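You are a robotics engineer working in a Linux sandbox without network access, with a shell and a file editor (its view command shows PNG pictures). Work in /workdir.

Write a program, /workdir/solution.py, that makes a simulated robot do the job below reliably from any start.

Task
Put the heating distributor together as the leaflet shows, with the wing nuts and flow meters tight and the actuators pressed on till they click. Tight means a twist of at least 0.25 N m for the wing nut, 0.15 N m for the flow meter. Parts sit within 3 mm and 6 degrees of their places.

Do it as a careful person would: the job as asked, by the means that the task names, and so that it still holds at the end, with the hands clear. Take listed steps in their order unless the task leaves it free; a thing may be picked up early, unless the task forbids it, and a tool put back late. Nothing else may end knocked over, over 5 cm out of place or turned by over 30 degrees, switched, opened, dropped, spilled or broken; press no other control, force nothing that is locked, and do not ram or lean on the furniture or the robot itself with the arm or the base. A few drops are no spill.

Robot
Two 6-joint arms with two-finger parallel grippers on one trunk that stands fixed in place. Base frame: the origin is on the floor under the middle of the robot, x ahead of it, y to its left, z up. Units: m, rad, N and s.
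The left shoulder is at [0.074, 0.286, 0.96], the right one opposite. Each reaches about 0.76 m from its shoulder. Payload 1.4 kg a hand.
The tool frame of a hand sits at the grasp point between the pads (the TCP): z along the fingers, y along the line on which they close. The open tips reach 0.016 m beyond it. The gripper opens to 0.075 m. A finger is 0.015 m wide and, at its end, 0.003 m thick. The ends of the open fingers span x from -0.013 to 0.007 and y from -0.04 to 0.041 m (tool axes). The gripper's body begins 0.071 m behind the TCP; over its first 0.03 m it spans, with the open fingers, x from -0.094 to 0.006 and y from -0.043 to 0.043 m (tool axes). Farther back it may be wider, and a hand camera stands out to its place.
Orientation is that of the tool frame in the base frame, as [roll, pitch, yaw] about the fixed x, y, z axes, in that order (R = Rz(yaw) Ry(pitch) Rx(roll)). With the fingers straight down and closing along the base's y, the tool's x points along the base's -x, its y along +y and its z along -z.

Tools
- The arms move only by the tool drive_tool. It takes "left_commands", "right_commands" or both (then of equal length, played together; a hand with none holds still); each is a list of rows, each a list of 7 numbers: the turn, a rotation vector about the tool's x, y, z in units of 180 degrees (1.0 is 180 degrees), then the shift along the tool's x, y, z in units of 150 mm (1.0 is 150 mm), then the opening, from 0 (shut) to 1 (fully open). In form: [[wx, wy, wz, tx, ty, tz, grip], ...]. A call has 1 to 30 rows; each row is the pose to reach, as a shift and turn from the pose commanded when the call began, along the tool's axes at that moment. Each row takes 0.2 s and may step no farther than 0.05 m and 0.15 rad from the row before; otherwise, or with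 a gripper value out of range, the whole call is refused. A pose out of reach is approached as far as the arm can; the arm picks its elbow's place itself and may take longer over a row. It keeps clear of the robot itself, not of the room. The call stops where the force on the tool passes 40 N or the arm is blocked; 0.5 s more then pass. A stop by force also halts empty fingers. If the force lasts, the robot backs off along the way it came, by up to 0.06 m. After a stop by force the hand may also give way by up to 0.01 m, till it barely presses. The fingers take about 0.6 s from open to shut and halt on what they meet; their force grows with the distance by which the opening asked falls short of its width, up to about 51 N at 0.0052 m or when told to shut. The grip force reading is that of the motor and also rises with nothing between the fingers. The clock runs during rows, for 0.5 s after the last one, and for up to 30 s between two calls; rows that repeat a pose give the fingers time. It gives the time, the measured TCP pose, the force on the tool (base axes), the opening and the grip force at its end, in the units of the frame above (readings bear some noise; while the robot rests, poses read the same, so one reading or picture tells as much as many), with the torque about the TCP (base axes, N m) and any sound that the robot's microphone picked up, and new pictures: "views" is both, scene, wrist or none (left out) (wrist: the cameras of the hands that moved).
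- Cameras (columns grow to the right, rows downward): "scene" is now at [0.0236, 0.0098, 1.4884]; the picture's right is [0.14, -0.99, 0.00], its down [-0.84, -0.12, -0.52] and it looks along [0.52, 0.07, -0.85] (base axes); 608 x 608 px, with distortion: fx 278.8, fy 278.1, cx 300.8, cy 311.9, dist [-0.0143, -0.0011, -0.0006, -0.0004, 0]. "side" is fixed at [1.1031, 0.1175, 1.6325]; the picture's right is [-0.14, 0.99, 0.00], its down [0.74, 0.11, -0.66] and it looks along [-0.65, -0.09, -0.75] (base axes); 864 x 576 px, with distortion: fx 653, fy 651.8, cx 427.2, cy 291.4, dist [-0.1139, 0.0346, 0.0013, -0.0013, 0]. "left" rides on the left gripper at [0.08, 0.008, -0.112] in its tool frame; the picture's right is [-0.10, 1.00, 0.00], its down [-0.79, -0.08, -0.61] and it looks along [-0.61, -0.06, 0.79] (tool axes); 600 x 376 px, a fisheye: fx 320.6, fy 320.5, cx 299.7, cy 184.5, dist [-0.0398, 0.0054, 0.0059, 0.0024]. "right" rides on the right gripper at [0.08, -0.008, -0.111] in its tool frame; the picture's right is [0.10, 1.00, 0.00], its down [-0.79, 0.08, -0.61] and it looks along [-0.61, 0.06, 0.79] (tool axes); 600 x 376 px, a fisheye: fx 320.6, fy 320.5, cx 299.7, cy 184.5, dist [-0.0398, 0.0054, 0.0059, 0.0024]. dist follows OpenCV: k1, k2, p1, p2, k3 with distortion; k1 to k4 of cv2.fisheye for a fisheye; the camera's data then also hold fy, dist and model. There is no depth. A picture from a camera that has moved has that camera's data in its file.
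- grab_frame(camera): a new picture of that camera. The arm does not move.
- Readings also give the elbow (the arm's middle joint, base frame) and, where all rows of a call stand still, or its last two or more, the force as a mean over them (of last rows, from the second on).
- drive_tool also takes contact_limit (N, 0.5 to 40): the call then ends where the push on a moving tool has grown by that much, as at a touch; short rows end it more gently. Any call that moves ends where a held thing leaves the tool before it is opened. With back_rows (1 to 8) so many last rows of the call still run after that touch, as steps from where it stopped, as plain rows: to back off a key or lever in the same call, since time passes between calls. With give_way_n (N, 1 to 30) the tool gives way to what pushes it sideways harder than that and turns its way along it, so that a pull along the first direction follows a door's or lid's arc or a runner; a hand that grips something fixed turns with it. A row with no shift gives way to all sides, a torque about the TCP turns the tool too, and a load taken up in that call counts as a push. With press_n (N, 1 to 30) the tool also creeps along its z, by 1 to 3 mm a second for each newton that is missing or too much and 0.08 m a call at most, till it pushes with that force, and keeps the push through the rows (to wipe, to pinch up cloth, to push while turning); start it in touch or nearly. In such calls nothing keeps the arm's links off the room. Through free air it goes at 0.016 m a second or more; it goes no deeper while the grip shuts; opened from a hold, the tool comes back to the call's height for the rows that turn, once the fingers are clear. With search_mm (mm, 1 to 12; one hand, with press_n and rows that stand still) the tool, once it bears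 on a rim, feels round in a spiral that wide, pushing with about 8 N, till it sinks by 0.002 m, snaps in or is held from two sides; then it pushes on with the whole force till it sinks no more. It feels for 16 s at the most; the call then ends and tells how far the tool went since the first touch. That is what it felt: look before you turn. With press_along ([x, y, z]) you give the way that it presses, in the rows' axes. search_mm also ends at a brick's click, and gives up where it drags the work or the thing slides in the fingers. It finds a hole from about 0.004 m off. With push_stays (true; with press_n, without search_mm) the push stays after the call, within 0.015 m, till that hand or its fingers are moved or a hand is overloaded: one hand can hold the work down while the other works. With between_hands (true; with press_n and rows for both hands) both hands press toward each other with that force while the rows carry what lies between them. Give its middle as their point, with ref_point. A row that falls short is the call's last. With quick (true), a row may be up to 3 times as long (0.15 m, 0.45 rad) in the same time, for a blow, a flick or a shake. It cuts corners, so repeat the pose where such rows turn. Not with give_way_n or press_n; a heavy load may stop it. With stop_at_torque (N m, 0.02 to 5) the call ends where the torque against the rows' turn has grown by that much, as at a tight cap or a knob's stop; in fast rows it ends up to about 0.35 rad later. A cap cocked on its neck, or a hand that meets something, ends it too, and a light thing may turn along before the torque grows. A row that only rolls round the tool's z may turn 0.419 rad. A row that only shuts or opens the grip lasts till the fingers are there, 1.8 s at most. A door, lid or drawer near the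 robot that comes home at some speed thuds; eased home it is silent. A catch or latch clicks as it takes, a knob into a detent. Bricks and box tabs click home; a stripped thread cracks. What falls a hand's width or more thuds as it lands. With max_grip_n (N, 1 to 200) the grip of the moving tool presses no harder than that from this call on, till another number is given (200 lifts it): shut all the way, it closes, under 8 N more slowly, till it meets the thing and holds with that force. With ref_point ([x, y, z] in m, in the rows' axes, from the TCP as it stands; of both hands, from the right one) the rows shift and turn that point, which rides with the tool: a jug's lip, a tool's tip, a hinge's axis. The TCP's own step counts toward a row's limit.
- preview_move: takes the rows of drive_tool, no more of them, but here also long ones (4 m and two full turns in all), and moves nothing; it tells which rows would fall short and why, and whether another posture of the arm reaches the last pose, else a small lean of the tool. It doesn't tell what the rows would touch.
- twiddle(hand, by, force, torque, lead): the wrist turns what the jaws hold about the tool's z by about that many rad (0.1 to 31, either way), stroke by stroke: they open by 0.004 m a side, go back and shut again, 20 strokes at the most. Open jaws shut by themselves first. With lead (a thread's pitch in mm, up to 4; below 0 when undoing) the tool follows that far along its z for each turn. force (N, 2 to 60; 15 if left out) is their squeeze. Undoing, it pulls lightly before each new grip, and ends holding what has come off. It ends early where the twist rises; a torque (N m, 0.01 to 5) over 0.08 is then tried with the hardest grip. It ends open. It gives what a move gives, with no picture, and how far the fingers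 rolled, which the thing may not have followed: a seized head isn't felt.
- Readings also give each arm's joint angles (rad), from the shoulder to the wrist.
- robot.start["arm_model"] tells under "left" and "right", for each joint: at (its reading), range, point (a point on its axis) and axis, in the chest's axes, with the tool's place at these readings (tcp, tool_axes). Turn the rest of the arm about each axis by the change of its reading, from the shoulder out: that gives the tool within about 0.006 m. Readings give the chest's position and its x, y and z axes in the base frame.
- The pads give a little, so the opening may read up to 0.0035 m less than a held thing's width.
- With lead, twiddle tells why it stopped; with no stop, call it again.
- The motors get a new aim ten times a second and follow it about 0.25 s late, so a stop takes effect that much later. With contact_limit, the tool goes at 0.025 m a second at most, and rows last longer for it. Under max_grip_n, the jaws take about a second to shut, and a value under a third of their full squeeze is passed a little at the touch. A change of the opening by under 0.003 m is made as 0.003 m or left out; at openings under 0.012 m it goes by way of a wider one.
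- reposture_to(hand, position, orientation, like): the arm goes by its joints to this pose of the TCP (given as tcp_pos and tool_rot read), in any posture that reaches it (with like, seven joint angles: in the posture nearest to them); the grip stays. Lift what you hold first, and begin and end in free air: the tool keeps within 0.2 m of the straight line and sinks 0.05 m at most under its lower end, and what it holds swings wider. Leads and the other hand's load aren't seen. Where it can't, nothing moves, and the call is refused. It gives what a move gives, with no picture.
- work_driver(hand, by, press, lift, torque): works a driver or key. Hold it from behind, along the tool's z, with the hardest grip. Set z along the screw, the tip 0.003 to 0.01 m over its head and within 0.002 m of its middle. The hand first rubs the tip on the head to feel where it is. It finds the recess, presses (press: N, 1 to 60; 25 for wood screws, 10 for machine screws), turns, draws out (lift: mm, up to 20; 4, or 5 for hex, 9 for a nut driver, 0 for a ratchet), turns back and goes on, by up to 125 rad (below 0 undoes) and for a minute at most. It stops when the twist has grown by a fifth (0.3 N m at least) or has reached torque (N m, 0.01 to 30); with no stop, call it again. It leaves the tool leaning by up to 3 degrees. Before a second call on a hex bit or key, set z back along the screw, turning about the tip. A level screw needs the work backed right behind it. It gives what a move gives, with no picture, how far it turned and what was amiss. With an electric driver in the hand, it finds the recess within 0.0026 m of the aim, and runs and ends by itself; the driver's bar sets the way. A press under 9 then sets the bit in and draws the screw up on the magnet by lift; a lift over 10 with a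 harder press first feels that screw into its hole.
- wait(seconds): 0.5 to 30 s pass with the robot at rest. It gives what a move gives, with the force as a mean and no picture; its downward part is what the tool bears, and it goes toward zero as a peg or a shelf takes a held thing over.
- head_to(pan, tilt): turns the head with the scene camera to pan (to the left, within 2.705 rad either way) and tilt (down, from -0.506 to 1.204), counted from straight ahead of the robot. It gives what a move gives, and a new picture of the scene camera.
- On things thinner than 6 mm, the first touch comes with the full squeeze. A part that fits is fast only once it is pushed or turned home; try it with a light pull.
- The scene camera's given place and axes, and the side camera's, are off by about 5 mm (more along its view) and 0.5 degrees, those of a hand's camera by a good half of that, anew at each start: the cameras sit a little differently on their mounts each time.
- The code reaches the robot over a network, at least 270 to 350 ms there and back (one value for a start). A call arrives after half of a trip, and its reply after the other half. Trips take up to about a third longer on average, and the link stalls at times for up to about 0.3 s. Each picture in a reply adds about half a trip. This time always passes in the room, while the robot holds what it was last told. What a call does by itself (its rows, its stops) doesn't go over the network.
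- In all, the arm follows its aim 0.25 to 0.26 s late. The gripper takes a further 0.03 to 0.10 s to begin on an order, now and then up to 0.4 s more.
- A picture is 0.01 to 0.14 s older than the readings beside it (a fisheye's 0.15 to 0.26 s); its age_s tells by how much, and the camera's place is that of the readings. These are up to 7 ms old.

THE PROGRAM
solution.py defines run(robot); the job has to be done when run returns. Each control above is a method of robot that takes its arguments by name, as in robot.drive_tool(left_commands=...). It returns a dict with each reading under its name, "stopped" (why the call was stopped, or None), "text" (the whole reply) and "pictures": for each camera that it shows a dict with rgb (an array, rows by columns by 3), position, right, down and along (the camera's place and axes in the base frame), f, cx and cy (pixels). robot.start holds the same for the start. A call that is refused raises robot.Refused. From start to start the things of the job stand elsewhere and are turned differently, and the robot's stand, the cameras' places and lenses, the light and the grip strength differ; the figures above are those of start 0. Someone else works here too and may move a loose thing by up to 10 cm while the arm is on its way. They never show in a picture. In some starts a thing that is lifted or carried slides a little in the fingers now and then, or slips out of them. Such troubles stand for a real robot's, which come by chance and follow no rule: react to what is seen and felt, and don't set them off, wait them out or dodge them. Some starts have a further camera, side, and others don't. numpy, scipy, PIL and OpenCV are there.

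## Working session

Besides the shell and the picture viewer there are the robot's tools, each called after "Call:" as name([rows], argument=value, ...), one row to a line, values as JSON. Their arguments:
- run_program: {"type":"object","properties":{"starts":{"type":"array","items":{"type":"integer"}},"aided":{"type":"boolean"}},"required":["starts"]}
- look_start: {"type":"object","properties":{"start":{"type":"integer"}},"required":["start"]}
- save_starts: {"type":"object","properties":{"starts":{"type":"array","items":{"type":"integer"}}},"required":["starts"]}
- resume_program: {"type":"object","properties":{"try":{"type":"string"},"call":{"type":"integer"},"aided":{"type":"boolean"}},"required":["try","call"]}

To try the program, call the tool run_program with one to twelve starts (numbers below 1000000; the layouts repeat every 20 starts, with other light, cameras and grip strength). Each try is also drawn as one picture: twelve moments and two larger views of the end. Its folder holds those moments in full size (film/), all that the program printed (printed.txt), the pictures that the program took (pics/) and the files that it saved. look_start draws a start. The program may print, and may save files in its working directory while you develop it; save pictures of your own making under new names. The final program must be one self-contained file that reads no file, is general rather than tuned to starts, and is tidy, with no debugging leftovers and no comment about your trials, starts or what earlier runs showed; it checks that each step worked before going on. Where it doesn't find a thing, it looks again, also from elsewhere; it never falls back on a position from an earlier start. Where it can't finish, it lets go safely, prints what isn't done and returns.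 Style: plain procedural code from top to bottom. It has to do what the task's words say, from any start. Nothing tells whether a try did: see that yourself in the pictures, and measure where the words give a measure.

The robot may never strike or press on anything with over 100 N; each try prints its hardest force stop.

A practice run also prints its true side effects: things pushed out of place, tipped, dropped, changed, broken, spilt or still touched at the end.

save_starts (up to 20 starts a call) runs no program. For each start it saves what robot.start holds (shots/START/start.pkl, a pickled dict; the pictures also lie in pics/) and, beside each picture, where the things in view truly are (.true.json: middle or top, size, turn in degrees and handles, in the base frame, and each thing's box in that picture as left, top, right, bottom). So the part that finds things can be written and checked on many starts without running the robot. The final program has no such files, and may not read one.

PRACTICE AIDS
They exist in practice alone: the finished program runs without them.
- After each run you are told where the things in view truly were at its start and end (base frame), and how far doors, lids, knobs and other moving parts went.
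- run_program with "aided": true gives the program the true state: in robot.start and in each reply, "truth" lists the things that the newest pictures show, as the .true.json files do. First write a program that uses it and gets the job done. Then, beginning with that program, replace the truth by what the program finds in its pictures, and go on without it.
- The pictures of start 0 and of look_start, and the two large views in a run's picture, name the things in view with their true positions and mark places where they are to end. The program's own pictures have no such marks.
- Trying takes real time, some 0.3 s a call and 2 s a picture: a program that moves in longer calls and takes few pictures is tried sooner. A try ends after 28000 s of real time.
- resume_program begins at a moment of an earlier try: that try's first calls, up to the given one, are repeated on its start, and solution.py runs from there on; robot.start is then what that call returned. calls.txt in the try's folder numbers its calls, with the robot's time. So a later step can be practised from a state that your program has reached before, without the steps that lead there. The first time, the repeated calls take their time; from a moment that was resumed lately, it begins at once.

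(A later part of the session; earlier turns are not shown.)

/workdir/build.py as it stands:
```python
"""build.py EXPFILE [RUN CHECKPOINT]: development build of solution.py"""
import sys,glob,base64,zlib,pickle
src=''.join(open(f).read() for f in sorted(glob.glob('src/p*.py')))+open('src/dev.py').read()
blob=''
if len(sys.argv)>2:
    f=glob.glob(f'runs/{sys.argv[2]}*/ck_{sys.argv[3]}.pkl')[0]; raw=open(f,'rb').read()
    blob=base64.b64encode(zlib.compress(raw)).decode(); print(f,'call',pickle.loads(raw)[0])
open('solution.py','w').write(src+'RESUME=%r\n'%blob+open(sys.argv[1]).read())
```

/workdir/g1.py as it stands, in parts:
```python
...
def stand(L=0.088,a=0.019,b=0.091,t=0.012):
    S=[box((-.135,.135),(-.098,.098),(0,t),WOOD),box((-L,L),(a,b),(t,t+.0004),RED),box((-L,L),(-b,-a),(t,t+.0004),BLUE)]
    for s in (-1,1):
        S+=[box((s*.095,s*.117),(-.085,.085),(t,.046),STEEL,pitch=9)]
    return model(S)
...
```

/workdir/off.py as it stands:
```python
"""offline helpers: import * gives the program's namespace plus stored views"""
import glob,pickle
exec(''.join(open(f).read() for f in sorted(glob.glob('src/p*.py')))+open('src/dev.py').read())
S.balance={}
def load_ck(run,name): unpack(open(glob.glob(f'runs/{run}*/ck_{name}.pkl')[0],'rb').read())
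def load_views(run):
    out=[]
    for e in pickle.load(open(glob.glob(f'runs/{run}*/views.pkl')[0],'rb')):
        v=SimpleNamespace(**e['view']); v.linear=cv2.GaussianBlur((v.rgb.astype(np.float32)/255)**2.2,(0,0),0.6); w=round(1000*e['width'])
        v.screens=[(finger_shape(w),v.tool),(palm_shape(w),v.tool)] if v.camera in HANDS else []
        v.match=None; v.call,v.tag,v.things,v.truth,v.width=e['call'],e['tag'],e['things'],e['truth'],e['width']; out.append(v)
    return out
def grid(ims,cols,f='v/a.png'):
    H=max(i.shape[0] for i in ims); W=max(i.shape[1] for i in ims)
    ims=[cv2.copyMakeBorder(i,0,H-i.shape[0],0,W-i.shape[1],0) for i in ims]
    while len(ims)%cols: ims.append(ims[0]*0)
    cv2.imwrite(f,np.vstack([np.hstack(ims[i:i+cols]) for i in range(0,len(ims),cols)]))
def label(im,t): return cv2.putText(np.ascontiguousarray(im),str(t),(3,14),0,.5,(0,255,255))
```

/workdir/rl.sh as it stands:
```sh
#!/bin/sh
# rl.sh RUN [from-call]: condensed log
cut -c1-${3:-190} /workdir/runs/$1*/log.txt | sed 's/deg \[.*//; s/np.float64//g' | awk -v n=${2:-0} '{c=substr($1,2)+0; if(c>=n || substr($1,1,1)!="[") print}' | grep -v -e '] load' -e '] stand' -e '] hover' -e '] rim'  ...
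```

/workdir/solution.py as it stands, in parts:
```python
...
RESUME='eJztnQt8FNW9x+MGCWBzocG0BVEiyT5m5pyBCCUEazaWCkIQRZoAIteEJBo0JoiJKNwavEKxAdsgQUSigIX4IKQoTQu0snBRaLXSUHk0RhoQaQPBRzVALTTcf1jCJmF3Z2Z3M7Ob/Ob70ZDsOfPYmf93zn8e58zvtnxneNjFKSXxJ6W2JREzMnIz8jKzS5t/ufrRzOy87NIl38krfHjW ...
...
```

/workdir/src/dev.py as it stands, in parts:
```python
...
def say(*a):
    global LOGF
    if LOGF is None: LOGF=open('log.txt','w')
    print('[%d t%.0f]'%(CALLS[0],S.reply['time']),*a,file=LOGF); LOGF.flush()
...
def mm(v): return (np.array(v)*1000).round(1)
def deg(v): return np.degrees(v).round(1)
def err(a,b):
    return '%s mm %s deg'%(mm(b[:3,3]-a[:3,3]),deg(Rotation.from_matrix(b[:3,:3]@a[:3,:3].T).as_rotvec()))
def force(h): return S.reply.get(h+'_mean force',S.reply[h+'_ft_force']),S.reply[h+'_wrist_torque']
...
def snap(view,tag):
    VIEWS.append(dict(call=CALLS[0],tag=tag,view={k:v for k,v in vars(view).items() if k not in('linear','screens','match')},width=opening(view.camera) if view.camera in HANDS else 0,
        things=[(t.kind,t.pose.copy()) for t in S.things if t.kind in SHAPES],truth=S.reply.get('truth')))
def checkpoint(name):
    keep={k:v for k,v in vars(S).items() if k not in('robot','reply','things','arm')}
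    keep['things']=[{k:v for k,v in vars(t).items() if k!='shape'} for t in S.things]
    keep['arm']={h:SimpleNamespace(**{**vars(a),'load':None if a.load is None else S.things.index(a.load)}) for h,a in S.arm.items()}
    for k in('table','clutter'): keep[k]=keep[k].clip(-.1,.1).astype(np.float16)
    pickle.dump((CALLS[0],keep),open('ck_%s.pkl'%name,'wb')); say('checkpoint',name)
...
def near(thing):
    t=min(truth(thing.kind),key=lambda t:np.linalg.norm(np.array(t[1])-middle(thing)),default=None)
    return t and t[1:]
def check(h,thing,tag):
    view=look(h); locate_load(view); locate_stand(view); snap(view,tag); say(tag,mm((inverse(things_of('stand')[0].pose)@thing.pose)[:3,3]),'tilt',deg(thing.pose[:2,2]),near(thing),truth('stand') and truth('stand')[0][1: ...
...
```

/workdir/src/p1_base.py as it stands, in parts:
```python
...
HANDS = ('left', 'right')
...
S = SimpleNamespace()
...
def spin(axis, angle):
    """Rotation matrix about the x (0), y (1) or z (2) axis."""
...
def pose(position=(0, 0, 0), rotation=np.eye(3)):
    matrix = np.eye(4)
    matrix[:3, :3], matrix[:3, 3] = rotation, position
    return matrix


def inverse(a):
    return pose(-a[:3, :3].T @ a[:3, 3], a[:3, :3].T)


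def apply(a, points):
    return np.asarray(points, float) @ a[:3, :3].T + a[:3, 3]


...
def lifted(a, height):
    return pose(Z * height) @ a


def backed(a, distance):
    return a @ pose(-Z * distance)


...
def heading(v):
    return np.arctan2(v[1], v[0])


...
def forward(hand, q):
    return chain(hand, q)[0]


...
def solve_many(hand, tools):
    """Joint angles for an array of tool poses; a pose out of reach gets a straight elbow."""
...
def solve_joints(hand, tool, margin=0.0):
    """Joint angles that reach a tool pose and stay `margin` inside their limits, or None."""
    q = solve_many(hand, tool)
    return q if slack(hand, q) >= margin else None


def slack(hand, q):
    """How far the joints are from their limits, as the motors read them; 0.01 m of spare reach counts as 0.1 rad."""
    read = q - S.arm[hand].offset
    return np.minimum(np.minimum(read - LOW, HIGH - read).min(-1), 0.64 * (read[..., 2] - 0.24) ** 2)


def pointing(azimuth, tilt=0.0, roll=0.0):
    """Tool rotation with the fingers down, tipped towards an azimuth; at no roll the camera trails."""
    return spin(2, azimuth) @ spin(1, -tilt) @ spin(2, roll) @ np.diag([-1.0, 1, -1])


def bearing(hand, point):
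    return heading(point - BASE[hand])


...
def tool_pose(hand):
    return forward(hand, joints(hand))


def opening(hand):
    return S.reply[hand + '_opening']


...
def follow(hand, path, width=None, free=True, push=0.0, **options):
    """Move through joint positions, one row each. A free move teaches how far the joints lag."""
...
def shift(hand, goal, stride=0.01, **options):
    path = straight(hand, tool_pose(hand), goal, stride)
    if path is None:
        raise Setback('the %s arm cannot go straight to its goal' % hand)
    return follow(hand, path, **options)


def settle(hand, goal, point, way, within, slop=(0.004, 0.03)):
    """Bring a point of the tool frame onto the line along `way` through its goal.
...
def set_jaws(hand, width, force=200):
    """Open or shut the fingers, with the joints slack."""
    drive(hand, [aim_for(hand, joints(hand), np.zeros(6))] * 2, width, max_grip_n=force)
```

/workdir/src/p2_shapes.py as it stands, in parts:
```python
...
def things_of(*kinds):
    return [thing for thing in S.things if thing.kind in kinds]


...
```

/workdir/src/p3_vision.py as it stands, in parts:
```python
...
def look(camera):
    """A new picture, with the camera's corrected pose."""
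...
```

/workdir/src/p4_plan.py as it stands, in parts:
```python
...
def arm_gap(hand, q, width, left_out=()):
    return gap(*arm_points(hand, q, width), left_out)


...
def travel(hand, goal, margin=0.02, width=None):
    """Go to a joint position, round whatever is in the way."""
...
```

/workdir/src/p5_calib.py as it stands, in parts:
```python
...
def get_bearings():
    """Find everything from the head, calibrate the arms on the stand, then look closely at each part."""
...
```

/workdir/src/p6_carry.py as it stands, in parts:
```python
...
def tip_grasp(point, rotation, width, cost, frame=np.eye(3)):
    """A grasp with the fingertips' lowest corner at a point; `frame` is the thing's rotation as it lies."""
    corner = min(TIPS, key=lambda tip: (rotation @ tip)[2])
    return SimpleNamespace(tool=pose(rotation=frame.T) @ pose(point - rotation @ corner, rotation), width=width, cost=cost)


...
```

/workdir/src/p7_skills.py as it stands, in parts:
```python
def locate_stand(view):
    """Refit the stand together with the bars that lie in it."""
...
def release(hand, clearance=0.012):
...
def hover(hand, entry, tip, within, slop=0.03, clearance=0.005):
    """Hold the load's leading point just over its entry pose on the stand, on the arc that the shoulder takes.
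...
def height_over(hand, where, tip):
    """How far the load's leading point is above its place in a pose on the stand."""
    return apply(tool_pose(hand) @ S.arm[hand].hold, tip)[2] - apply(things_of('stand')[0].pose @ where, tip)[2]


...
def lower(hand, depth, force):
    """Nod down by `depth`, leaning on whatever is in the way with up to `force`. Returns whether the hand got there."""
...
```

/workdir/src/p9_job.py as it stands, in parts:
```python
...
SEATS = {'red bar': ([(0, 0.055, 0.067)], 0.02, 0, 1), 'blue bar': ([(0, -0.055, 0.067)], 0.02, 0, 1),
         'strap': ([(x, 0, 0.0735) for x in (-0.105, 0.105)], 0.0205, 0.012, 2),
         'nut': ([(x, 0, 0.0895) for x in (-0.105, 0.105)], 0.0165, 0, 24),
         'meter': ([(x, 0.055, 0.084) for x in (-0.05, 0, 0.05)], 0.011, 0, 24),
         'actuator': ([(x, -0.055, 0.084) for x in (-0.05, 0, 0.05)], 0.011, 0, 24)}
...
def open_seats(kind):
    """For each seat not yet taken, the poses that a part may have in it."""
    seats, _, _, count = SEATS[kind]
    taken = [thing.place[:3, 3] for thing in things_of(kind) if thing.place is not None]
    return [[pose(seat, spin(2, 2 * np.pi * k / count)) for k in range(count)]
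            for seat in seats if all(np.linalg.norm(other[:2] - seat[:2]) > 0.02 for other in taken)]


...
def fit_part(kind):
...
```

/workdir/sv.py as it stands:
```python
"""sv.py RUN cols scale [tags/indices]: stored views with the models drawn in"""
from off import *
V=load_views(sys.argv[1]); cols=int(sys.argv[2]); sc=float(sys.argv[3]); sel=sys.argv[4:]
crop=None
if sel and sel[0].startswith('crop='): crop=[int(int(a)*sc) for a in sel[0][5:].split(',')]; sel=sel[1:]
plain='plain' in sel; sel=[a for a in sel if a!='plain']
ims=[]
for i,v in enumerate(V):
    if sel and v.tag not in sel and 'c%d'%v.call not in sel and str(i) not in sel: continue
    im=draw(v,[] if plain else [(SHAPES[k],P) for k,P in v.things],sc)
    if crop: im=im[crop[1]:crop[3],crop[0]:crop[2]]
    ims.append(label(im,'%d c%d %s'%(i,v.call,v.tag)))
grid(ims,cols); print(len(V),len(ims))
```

View /workdir/v/a.png

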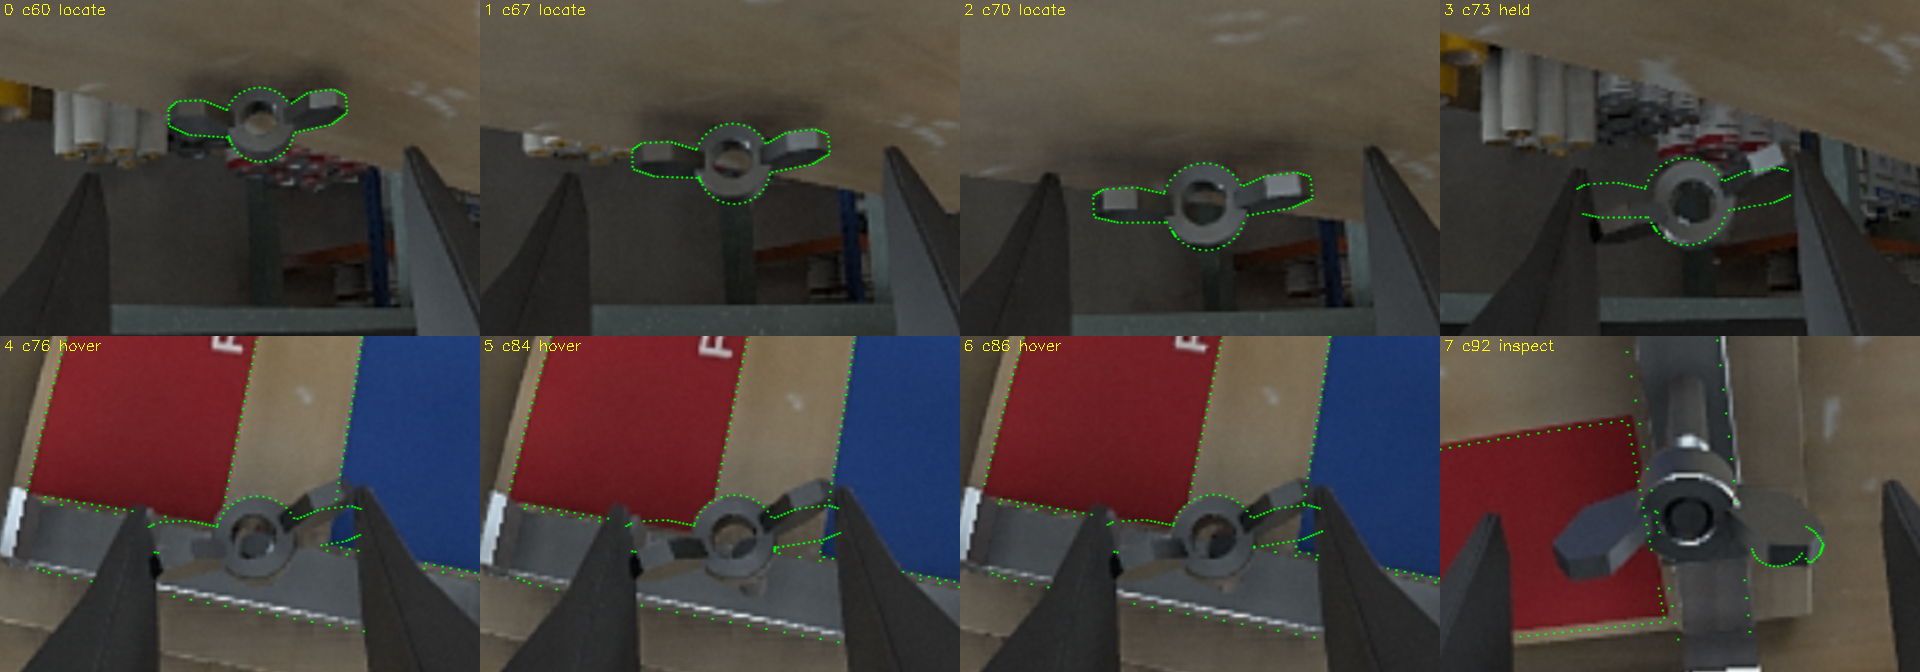

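```bash
cd /workdir
cat > exp.py <<'E'
def stir(h,centre,R,a0,a1,**o):
    n=int(abs(a1-a0)/.45)+1; az=heading(-R[:,0]+R[:,2])
    path=[solve_joints(h,pose(centre+spin(2,az)@[.018*np.cos(a),.015*np.sin(a),0]-R@[-.001,0,.0095],R)) for a in np.linspace(a0,a1,n+1)]
    follow(h,path,free=False,**o)
    return err(forward(h,path[-1]),tool_pose(h))
def main():
    h,seat,i=S.cur; th=S.things[i]; st=things_of('stand')[0]
    v=look(h); say(near(th))
    c=apply(st.pose,seat[:3,3]); yaw=np.radians(near(th)[1]); z=near(th)[0][2]-.0106
    b=bearing(h,c); R=pointing(b,.75); a=yaw+np.pi/2-b
    T=pose(np.r_[c[:2],z+.014]+spin(2,b)@[.018*np.cos(a),.015*np.sin(a),0]-R@[-.001,0,.0095],R)
    th.pose=pose(np.r_[c[:2],z],spin(2,yaw))
    travel(h,solve_many(h,lifted(T,.03)),width=0); shift(h,T,.006)
    for k in range(14):
        e=stir(h,np.r_[c[:2],z+.014],R,a,a-2*np.pi-.5); a-=2*np.pi+.5
        v=look(h); snap(v,'s'); say('STIR',k,deg(a+b)%360,e[:24],near(th),force(h)[0]); z=near(th)[0][2]-.0106
E
python3 build.py exp.py 037 rel
```

```text
runs/037_start13/ck_rel.pkl call 94
```

Call:
resume_program(try="037_start13", call=94, aided=true)

```text
start 13: the program ran to its end; ended at 324 s after 32 calls; force stops 1, the hardest at 40 N; side effects: hm nut1 is still touched; picture: runs/038_start13/film.png
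truly, at the start (base frame, m): distributor stand middle [0.513, 0.208, 0.793], turned -86.0 degrees; red flow bar middle [0.561, 0.444, 0.788], turned -10.0 degrees; blue return bar middle [0.575, 0.531, 0.788], turned -10.0 degrees; clamp strap middle [0.361, 0.302, 0.747], turned 8.0 degrees; clamp strap middle [0.371, 0.128, 0.747], turned -6.0 degrees; wing nut middle [0.346, -0.008, 0.748], turned 133.0 degrees; wing nut middle [0.288, -0.12, 0.748], turned 139.0 degrees; flow meter middle [0.602, -0.189, 0.753], turned -52.0 degrees; valve actuator middle [0.471, -0.303, 0.76], turned 84.0 degrees; flow meter middle [0.277, 0.101, 0.753], turned 142.0 degrees; valve actuator middle [0.569, 0.002, 0.76], turned 1.0 degrees; flow meter middle [0.572, -0.261, 0.753], turned 148.0 degrees; valve actuator middle [0.466, 0.021, 0.76], turned -3.0 degrees; thumb screw middle [0.35, -0.395, 0.762], turned -90.0 degrees; thumb screw middle [0.35, -0.437, 0.762], turned -90.0 degrees; thumb screw middle [0.35, -0.479, 0.762], turned -90.0 degrees
truly, at the end (base frame, m): distributor stand middle [0.512, 0.208, 0.793], turned -86.0 degrees; red flow bar middle [0.561, 0.444, 0.788], turned -10.0 degrees; blue return bar middle [0.575, 0.531, 0.788], turned -10.0 degrees; clamp strap middle [0.361, 0.302, 0.747], turned 8.0 degrees; clamp strap middle [0.371, 0.128, 0.747], turned -6.0 degrees; wing nut middle [0.346, -0.008, 0.748], turned 133.0 degrees; wing nut middle [0.505, 0.313, 0.848], turned -25.0 degrees; flow meter middle [0.602, -0.189, 0.753], turned -52.0 degrees; valve actuator middle [0.471, -0.303, 0.76], turned 84.0 degrees; flow meter middle [0.277, 0.101, 0.753], turned 142.0 degrees; valve actuator middle [0.569, 0.002, 0.76], turned 1.0 degrees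; flow meter middle [0.572, -0.261, 0.753], turned 148.0 degrees; valve actuator middle [0.466, 0.021, 0.76], turned -3.0 degrees; bar rest middle [0.585, 0.485, 0.76], turned -10.0 degrees; distributor leaflet middle [0.749, 0.121, 0.873], turned -86.0 degrees; thumb screw middle [0.35, -0.521, 0.762], turned -90.0 degrees
```

```bash
cd /workdir && ./rl.sh 038 0 220 | head -70
```

```text
[95 t239] ([0.506, 0.313, 0.848], 18.0, 0)
[99 t254] STIR 0 79.39999999999998 [ 3.7 -3.4  4.1] mm [-0. ([0.505, 0.313, 0.848], 7.0, 0) [-3.6, -0.7, 2.4]
[101 t259] STIR 1 50.700000000000045 [-21.3  -9.1   2.5] mm [ ([0.505, 0.313, 0.848], -19.0, 0) [-16.8, -0.7, 12.8]
[103 t264] STIR 2 22.09999999999991 [-28.9  -3.4   0.3] mm [ ([0.505, 0.313, 0.848], -23.0, 0) [-20.6, 0.5, 14.9]
[105 t270] STIR 3 353.4000000000001 [-30.2   2.6  -0.2] mm [ ([0.505, 0.313, 0.848], -24.0, 0) [-19.8, 0.5, 14.4]
[107 t275] STIR 4 324.79999999999995 [-28.1   8.4  -0.1] mm [ ([0.505, 0.313, 0.848], -24.0, 0) [-6.1, 2.0, 10.7]
[109 t280] STIR 5 296.0999999999999 [-20.4  12.6   1.3] mm [ ([0.505, 0.313, 0.848], -24.0, 0) [-3.6, 2.8, 7.3]
[111 t285] STIR 6 267.5 [-11.6  13.5   1.6] mm [ ([0.505, 0.313, 0.848], -24.0, 0) [-1.0, 3.5, 5.7]
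[113 t291] STIR 7 238.80000000000018 [-5.3  8.6  0.6] mm [1.7 ([0.505, 0.313, 0.848], -24.0, 0) [2.9, 0.7, 0.8]
[114 t291]    >> drive_tool {} stopped in row 18 (left hand): the force on the tool passed its limit at 40 N (the readings are from after the stop); the commanded pose is now the measured one | left joints allow a turn a
[116 t296] STIR 8 210.19999999999982 [2.  6.7 1. ] mm [2.6 3. ([0.505, 0.313, 0.848], -24.0, 0) [-0.8, -0.5, 1.5]
[118 t302] STIR 9 181.5 [ 1.4 -1.6  2.2] mm [-0. ([0.505, 0.313, 0.848], -25.0, 0) [5.0, -0.6, -1.3]
[120 t307] STIR 10 152.89999999999964 [-0.9 -3.6 -1.4] mm [-0. ([0.505, 0.313, 0.848], -25.0, 0) [-4.9, -1.3, 2.3]
[122 t312] STIR 11 124.19999999999982 [-4.4 -8.3 -0.1] mm [-1. ([0.505, 0.313, 0.848], -25.0, 0) [-9.0, -2.0, 3.4]
[124 t318] STIR 12 95.60000000000036 [-11.9 -10.5   0. ] mm [ ([0.505, 0.313, 0.848], -25.0, 0) [-13.6, -2.0, 7.8]
[126 t323] STIR 13 66.89999999999964 [-20.3  -9.9  -0.4] mm [ ([0.505, 0.313, 0.848], -25.0, 0) [-17.3, -0.9, 11.7]
```

```bash
cd /workdir
cat > src/p8_screw.py <<'E'
# ---------------------------------------------------------------- screwing

# For each kind: height of the fingertips on the part, opening for the way back, and the thread's pitch.
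THREADS = {'nut': (0.003, 0.056, 0.00125), 'meter': (0.018, 0.036, 0.00125)}


def grip_at(point, azimuth, tilt):
    """Tool pose with the fingertips on both sides of a point on an upright part's axis."""
    beyond = 0.007 * np.sin(tilt) - 0.006 * np.cos(tilt) ** 2
    return tip_grasp(point + beyond * spin(2, azimuth)[:, 0], pointing(azimuth, tilt), 0, 0).tool


def plan_stroke(thing, points, width):
    """The hand, tilt and range of azimuths of the widest free sweep round an upright part."""
    options, step = [], np.radians(5)
    for hand, tilt in itertools.product(HANDS, np.radians([0, 8, 16, 24, 32, 40, 46, 52, 58, 64])):
        azimuths = bearing(hand, points[0]) + step * np.arange(-24, 25)
        qs = solve_many(hand, np.array([[grip_at(point, azimuth, tilt) for point in points] for azimuth in azimuths]))
        run = 0
        for azimuth, pair, margin in zip(azimuths, qs, slack(hand, qs).min(1)):
            run = run + 1 if margin > 0.1 and all(arm_gap(hand, q, width, [thing]) > 0.001 for q in pair) else 0
            sweep = min((run - 1) * step, 3.3)
            options.append((sweep - 0.5 * tilt - 0.01 * abs(azimuth - sweep / 2 - azimuths[24]), hand, tilt, azimuth, sweep))
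    return max(options)[1:]


def swing(hand, point, tilt, first, last, width, sink=0.0, **options):
    """Set the jaws, then carry the hand round an upright part. Gives the azimuth that it has reached."""
    steps = np.linspace(0, 1, int(abs(last - first) / 0.11) + 2)[1:]
    path = [solve_many(hand, grip_at(point - Z * sink * k, first + (last - first) * k, tilt)) for k in steps]
    follow(hand, path, width, free=width > 0, **options)
    return last + wrapped(heading(tool_pose(hand)[:3, 1]) - np.pi / 2 - last, 2 * np.pi)


def wrapped(angle, period):
    return (angle + period / 2) % period - period / 2


def screw(thing, depth, grip=25, torque=0.45, most=40):
    """Turn a part that sits on its thread, `depth` above its seat, until it is tight."""
    stand, (height, width, pitch) = things_of('stand')[0], THREADS[thing.kind]

    def point():
        return apply(stand.pose @ thing.place, Z * (height + max(0, depth)))

    hand, tilt, first, sweep = plan_stroke(thing, [point(), point() - Z * depth], width)
    say('stroke plan', hand, deg(tilt), deg(first - bearing(hand, point())), deg(sweep))
    travel(hand, solve_many(hand, backed(grip_at(point(), first, tilt), 0.04)), width=width)
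    wings, azimuth = heading((stand.pose @ thing.place)[:3, 0]), None
    for stroke in range(most):
        start, end = first, first - sweep
        if thing.kind == 'nut':
            start = min(first, first - 0.65 + wrapped(wings - first + 0.65, np.pi / 2))
            end = max(end, first - 0.05 - np.pi / 2 * max(1, int((sweep + 0.1) / (np.pi / 2))))
        if azimuth is None:
            shift(hand, backed(grip_at(point(), start, tilt), 0.04), 0.02)
            locate_stand(look(hand))
        else:
            swing(hand, point(), tilt, azimuth, start, width)
        goal = grip_at(point(), start, tilt)
        e0 = mm((inverse(goal) @ tool_pose(hand))[:3, 3])
        settle(hand, goal, 0.01 * Z, Z, 0.0025, (0.0025, 0.06))
        set_jaws(hand, 0, grip)
        held, start = opening(hand), start + wrapped(heading(tool_pose(hand)[:3, 1]) - np.pi / 2 - start, 2 * np.pi)
        e1 = mm((inverse(goal) @ tool_pose(hand))[:3, 3])
        azimuth = swing(hand, point(), tilt, start, end, 0, pitch * (start - end) / (2 * np.pi), push=1, stop_at_torque=torque)
        wings, depth = wings - (start - azimuth), depth - pitch * (start - azimuth) / (2 * np.pi)
        reading, after = S.reply[hand + '_wrist_torque'], opening(hand)
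        e2 = mm((inverse(grip_at(point(), azimuth, tilt)) @ tool_pose(hand))[:3, 3])
        snap(look(hand), 'stroke')
        say('STROKE', stroke, e0, e1, e2, held, after, 'by', deg(start - azimuth), 'short', deg(azimuth - end), 'wings', deg(wings % np.pi), 'depth', mm(depth), reading[2], near(thing))
        if azimuth - end > 0.1 and depth < 0.002:
            break
    S.cur = hand, tilt, azimuth, point()
    return hand
E
cat > exp.py <<'E'
def experiment(h,seat):
    th=S.arm[h].load; st=things_of('stand')[0]; entry=lifted(seat,SEATS[th.kind][1]); tip=np.zeros(3)
    travel(h, solve_many(h, lifted(st.pose @ entry, 0.018) @ inverse(S.arm[h].hold)))
    say('LAND',mm(hover(h,entry,tip,.0004)))
    try:
        lower(h,height_over(h,entry,tip)+.006,0); check(h,th,'down'); release(h)
    except Setback as e:
        say(e); set_jaws(h,.06); shift(h,backed(tool_pose(h),.035)); th.pose=st.pose@entry
    v=look(h); say('released',near(th)); snap(v,'rel')
    th.place=pose(seat[:3,3],spin(2,np.radians(near(th)[1])-heading(st.pose[:3,0]))); checkpoint('rel')
    h=screw(th,.008); checkpoint('tight')
    _,tilt,az,p=S.cur
    set_jaws(h,0,200)
    for k in range(1,9):
        a=swing(h,p,tilt,az-.04*(k-1),az-.04*k,0); look(h); say('MORE',k,deg(az-a),force(h),opening(h),near(th))
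def main():
    if not RESUME: get_bearings(); checkpoint('cal')
    for kind in ('red bar','blue bar','strap'):
        while open_seats(kind): fit_part(kind)
    checkpoint('straps')
    fit_part('nut')
E
python3 build.py exp.py 031 cal
```

```text
runs/031_start13/ck_cal.pkl call 57
```

Call:
resume_program(try="031_start13", call=57, aided=true)

```text
start 13: the program ran to its end; ended at 916 s after 348 calls; force stops 0; side effects: hm nut1 is still touched; picture: runs/039_start13/film.png
truly, at the start (base frame, m): distributor stand middle [0.513, 0.208, 0.793], turned -86.0 degrees; red flow bar middle [0.561, 0.444, 0.788], turned -10.0 degrees; blue return bar middle [0.575, 0.531, 0.788], turned -10.0 degrees; clamp strap middle [0.361, 0.302, 0.747], turned 8.0 degrees; clamp strap middle [0.371, 0.128, 0.747], turned -6.0 degrees; wing nut middle [0.346, -0.008, 0.748], turned 133.0 degrees; wing nut middle [0.288, -0.12, 0.748], turned 139.0 degrees; flow meter middle [0.602, -0.189, 0.753], turned -52.0 degrees; valve actuator middle [0.471, -0.303, 0.76], turned 84.0 degrees; flow meter middle [0.277, 0.101, 0.753], turned 142.0 degrees; valve actuator middle [0.569, 0.002, 0.76], turned 1.0 degrees; flow meter middle [0.572, -0.261, 0.753], turned 148.0 degrees; valve actuator middle [0.466, 0.021, 0.76], turned -3.0 degrees; thumb screw middle [0.35, -0.395, 0.762], turned -90.0 degrees; thumb screw middle [0.35, -0.437, 0.762], turned -90.0 degrees; thumb screw middle [0.35, -0.479, 0.762], turned -90.0 degrees
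truly, at the end (base frame, m): distributor stand middle [0.513, 0.208, 0.793], turned -86.0 degrees; red flow bar middle [0.566, 0.229, 0.804], turned -86.0 degrees; blue return bar middle [0.457, 0.222, 0.804], turned -86.0 degrees; clamp strap middle [0.519, 0.104, 0.822], turned 94.0 degrees; clamp strap middle [0.505, 0.313, 0.822], turned 94.0 degrees; wing nut middle [0.346, -0.008, 0.748], turned 133.0 degrees; wing nut middle [0.506, 0.313, 0.841], turned -121.0 degrees; flow meter middle [0.602, -0.189, 0.753], turned -52.0 degrees; valve actuator middle [0.471, -0.303, 0.76], turned 84.0 degrees; flow meter middle [0.277, 0.101, 0.753], turned 142.0 degrees; valve actuator middle [0.569, 0.002, 0.76], turned 1.0 degrees; flow meter middle [0.572, -0.261, 0.753], turned 148.0 degrees; valve actuator middle [0.466, 0.021, 0.76], turned -3.0 degrees; bar rest middle [0.585, 0.485, 0.76], turned -10.0 degrees; distributor leaflet middle [0.749, 0.121, 0.873], turned -86.0 degrees; thumb screw middle [0.35, -0.521, 0.762], turned -90.0 degrees
```

```bash
cd /workdir && ./rl.sh 039 0 220 | grep -v -e '] track' -e ' lower ' | head -90
```

```text
[57 t172] plan red bar left 1 0 0.034 30.0 cam False [0.5686 0.2125 0.807 ] 5.0
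[62 t181] at grasp [ 0.3  0.2 -0.2] mm [ 0.1 -0.3  0.1] deg
[63 t183] closed 0.0339 51.7 ([0.0, 0.2, -0.1], [-0.08, -0.05, -0.01])
[81 t213] down [ 0.3 54.9 76.1] tilt [1.  0.5] ([0.567, 0.228, 0.813], -86.0, 2) ([0.513, 0.208, 0.793], -86.0)
[90 t229] placed ([0.566, 0.23, 0.804], -86.0, 0)
[90 t229] plan blue bar left 1 0 0.034 34.8 cam False [0.4599 0.2055 0.8065] 4.6
[95 t243] at grasp [-0.1  0.2 -0.4] mm [ 0.   0.  -0.2] deg
[96 t245] closed 0.0339 51.7 ([-3.1, -1.0, 0.1], [0.12, -0.09, 0.03])
[114 t277] down [  0.5 -51.   88.1] tilt [ 2.  -0.2] ([0.461, 0.221, 0.824], -87.0, 2) ([0.513, 0.208, 0.793], -86.0)
[122 t289] down [ -0.2 -55.3  77. ] tilt [1.3 0.3] ([0.457, 0.221, 0.813], -86.0, 1) ([0.513, 0.208, 0.793], -86.0)
[129 t301] placed ([0.457, 0.221, 0.804], -86.0, 0)
[129 t301] plan strap left 1 0.0 0.022 5.0 cam False [0.5068 0.3142 0.8138] 4.1
[139 t321] at grasp [-0.8 -0.2  0.4] mm [ 0.1 -0.4  0.1] deg
[140 t323] closed 0.0216 52.4 ([-1.5, 1.2, 0.3], [0.03, -0.05, 0.04])
[158 t353] down [-104.9    0.5   84. ] tilt [ 0.6 -0.1] ([0.505, 0.313, 0.831], 94.0, 1) ([0.513, 0.208, 0.793], -86.0)
[164 t363] placed ([0.505, 0.313, 0.822], 94.0, 0)
[164 t363] plan strap left 1 0.0 0.022 44.9 cam False [0.5205 0.1044 0.814 ] 4.9
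[176 t387] at grasp [-0.1 -0.7  0.1] mm [-0.  -0.3  0.1] deg
[177 t389] closed 0.0216 52.4 ([0.6, 0.8, -0.3], [-0.06, -0.05, 0.0])
[193 t420] down [106.6   0.3  95.8] tilt [-0.2  0. ] ([0.514, 0.102, 0.844], 95.0, 1) ([0.513, 0.208, 0.793], -86.0)
[201 t432] down [106.    3.5  95.6] tilt [0.2 0.3] ([0.518, 0.102, 0.844], 95.0, 1) ([0.513, 0.208, 0.793], -86.0)
[222 t463] down [105.7   5.4  95.5] tilt [0.2 0.1] ([0.517, 0.102, 0.844], 95.0, 1) ([0.513, 0.208, 0.793], -86.0)
[246 t496] down [107.7   2.9  95.7] tilt [0.9 0. ] ([0.518, 0.101, 0.844], 95.0, 0) ([0.513, 0.208, 0.793], -86.0)
[259 t515] down [104.9   2.4  95.7] tilt [-0.6 -0.1] ([0.518, 0.104, 0.844], 95.0, 1) ([0.513, 0.208, 0.793], -86.0)
[264 t523] down [105.    8.3  84.9] tilt [-0.4 -0.5] ([0.519, 0.104, 0.833], 95.0, 1) ([0.513, 0.208, 0.793], -86.0)
[270 t533] placed ([0.52, 0.104, 0.822], 95.0, 0)
[270 t533] checkpoint straps
[270 t533] plan nut left 1 0.0 0.041 45.1 cam True [0.5047 0.3128 0.8462] 4.0
[283 t561] at grasp [ 0.2 -0.  -1.9] mm [-0.4 -0.2 -0.2] deg
[284 t563] closed 0.0405 30.8 ([-0.2, 1.0, -0.4], [-0.02, 0.04, 0.0])
[297 t594] down [-103.9    0.3  100.2] tilt [ 1.6 -0. ] ([0.506, 0.313, 0.848], 28.0, 0) ([0.513, 0.208, 0.793], -86.0)
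[301 t600] released ([0.506, 0.313, 0.848], 28.0, 0)
[301 t600] checkpoint rel
[301 t600] stroke plan left 0.0 95.0 189.1
[310 t625] STROKE 0 [ -0.8  -2.2 -41.3] [-1.  -0.   0.9] [0.6 1.3 1.1] 0.0159 0.0159 by 113.2 short 0.9 wings 94.8 depth 7.6 0.11 ([0.506, 0.313, 0.848], -85.0, 0)
[316 t646] STROKE 1 [-1.5 -1.  -1.7] [-1.1 -0.8 -0.3] [-1.1  1.  -0.9] 0.0159 0.0159 by 180.1 short 0.7 wings 94.7 depth 7.0 0.08 ([0.506, 0.313, 0.847], 96.0, 0)
[322 t666] STROKE 2 [-1.6 -0.2 -1. ] [-0.5 -1.1 -0.5] [-0.8  1.2 -0.8] 0.0159 0.0159 by 180.6 short 0.6 wings 94.2 depth 6.4 0.07 ([0.506, 0.313, 0.847], -84.0, 0)
[328 t687] STROKE 3 [-0.7 -0.2 -0.6] [-0.1 -0.9  0.9] [0.1 1.2 0.3] 0.0159 0.0159 by 180.0 short 0.8 wings 94.2 depth 5.7 0.1 ([0.506, 0.313, 0.846], 97.0, 0)
[334 t708] STROKE 4 [ 0.1 -0.1 -0.4] [ 1.  -0.8  0.6] [0.4 1.1 0.3] 0.0159 0.0159 by 179.8 short 1.0 wings 94.4 depth 5.1 0.09 ([0.506, 0.313, 0.846], -82.0, 0)
[340 t728] STROKE 5 [ 0.  -0.1  0.2] [ 1.1 -1.1  1.1] [0.6 1.2 1. ] 0.0159 0.0159 by 180.3 short 0.8 wings 94.1 depth 4.5 0.05 ([0.506, 0.313, 0.845], 100.0, 0)
[346 t749] STROKE 6 [ 0.6 -0.7 -0. ] [ 0.7 -1.1  1.3] [0.8 1.3 0.8] 0.0159 0.0159 by 180.0 short 0.6 wings 94.0 depth 3.9 0.09 ([0.506, 0.313, 0.844], -78.0, 0)
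[352 t770] STROKE 7 [0.3 0.4 0. ] [ 0.3 -0.4  0.4] [-0.3  1.3  0.2] 0.0159 0.0156 by 180.2 short 0.5 wings 93.9 depth 3.2 0.1 ([0.506, 0.313, 0.844], 105.0, 0)
[358 t791] STROKE 8 [-0.   0.1 -0.6] [ 1.2 -0.9  0.1] [-0.2  1.2 -0.4] 0.0156 0.0153 by 179.5 short 0.9 wings 94.4 depth 2.6 0.06 ([0.506, 0.313, 0.843], -67.0, 0)
[364 t811] STROKE 9 [-0.8  0.2  0.1] [ 0.1 -0.8  0.3] [ 0.1  1.3 -0.3] 0.0153 0.0153 by 180.7 short 0.6 wings 93.7 depth 2.0 0.09 ([0.506, 0.313, 0.842], 112.0, 0)
[370 t834] STROKE 10 [0.4 0.  0.1] [ 1.4 -0.9  0.8] [0.9 1.3 0.4] 0.0153 0.0153 by 179.5 short 0.9 wings 94.2 depth 1.4 0.08 ([0.506, 0.313, 0.842], -67.0, 0)
[376 t855] STROKE 11 [-0.7  0.9  1. ] [ 0.4 -0.4  1.6] [0.3 1.5 0.7] 0.0153 0.0153 by 180.2 short 0.8 wings 94.0 depth 0.7 0.06 ([0.506, 0.313, 0.841], 112.0, 0)
[382 t877] STROKE 12 [ 1.   0.3 -0.9] [ 1.5 -0.8 -0.7] [ 0.5  2.  -0.7] 0.0153 0.0174 by 176.0 short 4.8 wings 98.0 depth 0.1 0.72 ([0.506, 0.313, 0.841], -54.0, 0)
[386 t890]    >> drive_tool {'stop_at_torque': 0.45} stopped in row 27 (left hand): the held thing left the tool; the commanded pose is now the measured one | left joints allow a turn about the tool's z of: [1.222, -2.96
[388 t898] STROKE 13 [-0.  -0.2 -0.8] [ 0.8 -0.   0.3] [-12.8   1.9   1.7] 0.0174 0.0 by 145.9 short 38.8 wings 132.1 depth -0.4 0.02 ([0.506, 0.313, 0.841], -121.0, 0)
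[388 t898] checkpoint tight
[391 t901] MORE 1 2.5 ([3.1, -3.2, -2.0], [0.08, -0.08, 0.06]) 0.0 ([0.506, 0.313, 0.841], -121.0, 0)
[393 t903] MORE 2 4.6 ([10.0, -4.6, 0.6], [0.04, 0.03, 0.07]) 0.0 ([0.506, 0.313, 0.841], -121.0, 0)
[395 t905] MORE 3 6.6 ([8.5, -3.5, 0.2], [0.08, -0.06, 0.11]) 0.0 ([0.506, 0.313, 0.841], -121.0, 0)
[397 t907] MORE 4 8.9 ([9.5, -2.8, 0.4], [0.06, 0.0, 0.08]) 0.0 ([0.506, 0.313, 0.841], -121.0, 0)
[399 t909] MORE 5 11.6 ([8.2, -1.8, -0.9], [-0.05, -0.07, 0.04]) 0.0 ([0.506, 0.313, 0.841], -121.0, 0)
[401 t911] MORE 6 13.8 ([7.9, -1.8, -1.3], [-0.05, -0.04, 0.07]) 0.0 ([0.506, 0.313, 0.841], -121.0, 0)
[403 t913] MORE 7 16.3 ([8.2, -1.1, 0.2], [-0.09, 0.04, 0.04]) 0.0 ([0.506, 0.313, 0.841], -121.0, 0)
[405 t915] MORE 8 18.4 ([7.9, -2.7, -0.8], [0.02, 0.0, 0.05]) 0.0 ([0.506, 0.313, 0.841], -121.0, 0)
```

```bash
cd /workdir
grep -h -i -o -e "sound.\{0,60\}" -e "heard.\{0,60\}" -e "thud.\{0,40\}" runs/*/log.txt | sort | uniq -c | head; awk '{c=substr($1,2)+0; if(c>=176 && c<=203) print}' runs/039*/log.txt | grep -e load -e rim -e 'stand' -e hover| cut -c1-150; python3 sv.py 039 3 2.0 crop=140,30,460,260 c179 c182 c190 c193 c201 c222
```

```text
[179 t391] load 0.7 78 [-0.   0.7 -0.7] mm [0.1 0.7 0.1] deg [0.3 0.2 0.3 6.8 4.1 6.6]
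[179 t391] rim [ 0.2 -6.   0. ] 0.39
[182 t403] load 0.27 34 [-0.4 -1.4 -0.6] mm [ 0.3 -0.1  0. ] deg [0.7 0.2 0.7 7.4 7.6 7.2]
[182 t403] rim [ 0.4 -2.2  0. ] 0.36
[182 t403] stand 0.7 349 [-0.3 -1.4 -0.1] mm [-0.2 -0.1  0. ] deg [0.2 0.2 0.1 1.2 1.3 1.4]
[182 t403] hover [ 8.1  0.3 -6.6] mm [-0.5 -1.7  0.6] deg ([0.506, 0.102, 0.855], 94.0, 1)
[190 t415] load 0.3 37 [-0.1  0.   0. ] mm [-0.  -0.4  0. ] deg [0.7 0.1 0.7 7.2 7.8 7.6]
[190 t415] rim [-0.4  1.   0. ] 0.37
[190 t415] stand 0.71 333 [-0.1  0.4  0.5] mm [0.  0.  0.1] deg [0.1 0.2 0.1 1.2 1.4 1.3]
[190 t415] hover [0.2 0.3 0.5] mm [-0.1  0.3  0. ] deg ([0.513, 0.102, 0.847], 94.0, 1)
[193 t420] load 0.26 32 [ 0.  -0.2 -0.1] mm [ 0.1 -0.   0. ] deg [0.7 0.2 0.7 7.2 7.5 7.6]
[193 t420] rim [-0.4  1.2  0. ] 0.38
[193 t420] stand 0.69 274 [-0.6 -0.1 -1.8] mm [ 0.   0.2 -0.1] deg [0.2 0.2 0.1 1.3 1.5 1.4]
[195 t422] load 0.26 33 [0.2 0.5 0.2] mm [-0.1  0.6 -0. ] deg [0.7 0.2 0.7 7.1 8.6 7.6]
[195 t422] rim [-0.4 -0.6  0. ] 0.37
[195 t422] stand 0.64 292 [0.7 0.  1.5] mm [-0.1 -0.2  0.1] deg [0.2 0.2 0.1 1.3 1.4 1.3]
[195 t422] hover [2.  0.7 3. ] mm [-0.2 -0.1 -0.1] deg ([0.514, 0.102, 0.845], 95.0, 1)
[198 t426] load 0.3 37 [-0.2  0.1 -0.2] mm [-0.1  0.2 -0. ] deg [0.7 0.1 0.7 7.  7.9 7.5]
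[198 t426] rim [-0.6 -2.6  0. ] 0.37
[198 t426] stand 0.7 317 [0.3 0.9 0.5] mm [ 0.1 -0.1  0. ] deg [0.2 0.2 0.1 1.1 1.4 1.3]
[198 t426] hover [0.6 0.1 1.3] mm [ 0.1 -0.5 -0.1] deg ([0.517, 0.103, 0.847], 94.0, 1)
[201 t432] load 0.24 29 [ 0.   0.1 -0. ] mm [-0.1 -0.1 -0.1] deg [0.7 0.2 0.7 7.1 8.8 7.7]
[201 t432] rim [ 0.4 -2.2  0. ] 0.38
[201 t432] stand 0.71 268 [-0.5 -0.5 -1.6] mm [-0.   0.2 -0. ] deg [0.1 0.2 0.1 1.3 1.4 1.4]
[203 t434] load 0.29 36 [-0.1 -0.  -0.2] mm [ 0.1 -0.7  0.1] deg [0.7 0.1 0.7 7.  7.  7.5]
[203 t434] rim [-0.4 -0.2  0. ] 0.38
[203 t434] stand 0.67 301 [ 0.5 -0.5  1.6] mm [-0.1 -0.2 -0. ] deg [0.1 0.2 0.1 1.2 1.4 1.4]
[203 t434] hover [-5.1  0.5  3. ] mm [ 0.1  0.6 -0.1] deg ([0.518, 0.102, 0.845], 95.0, 1)
75 6
```

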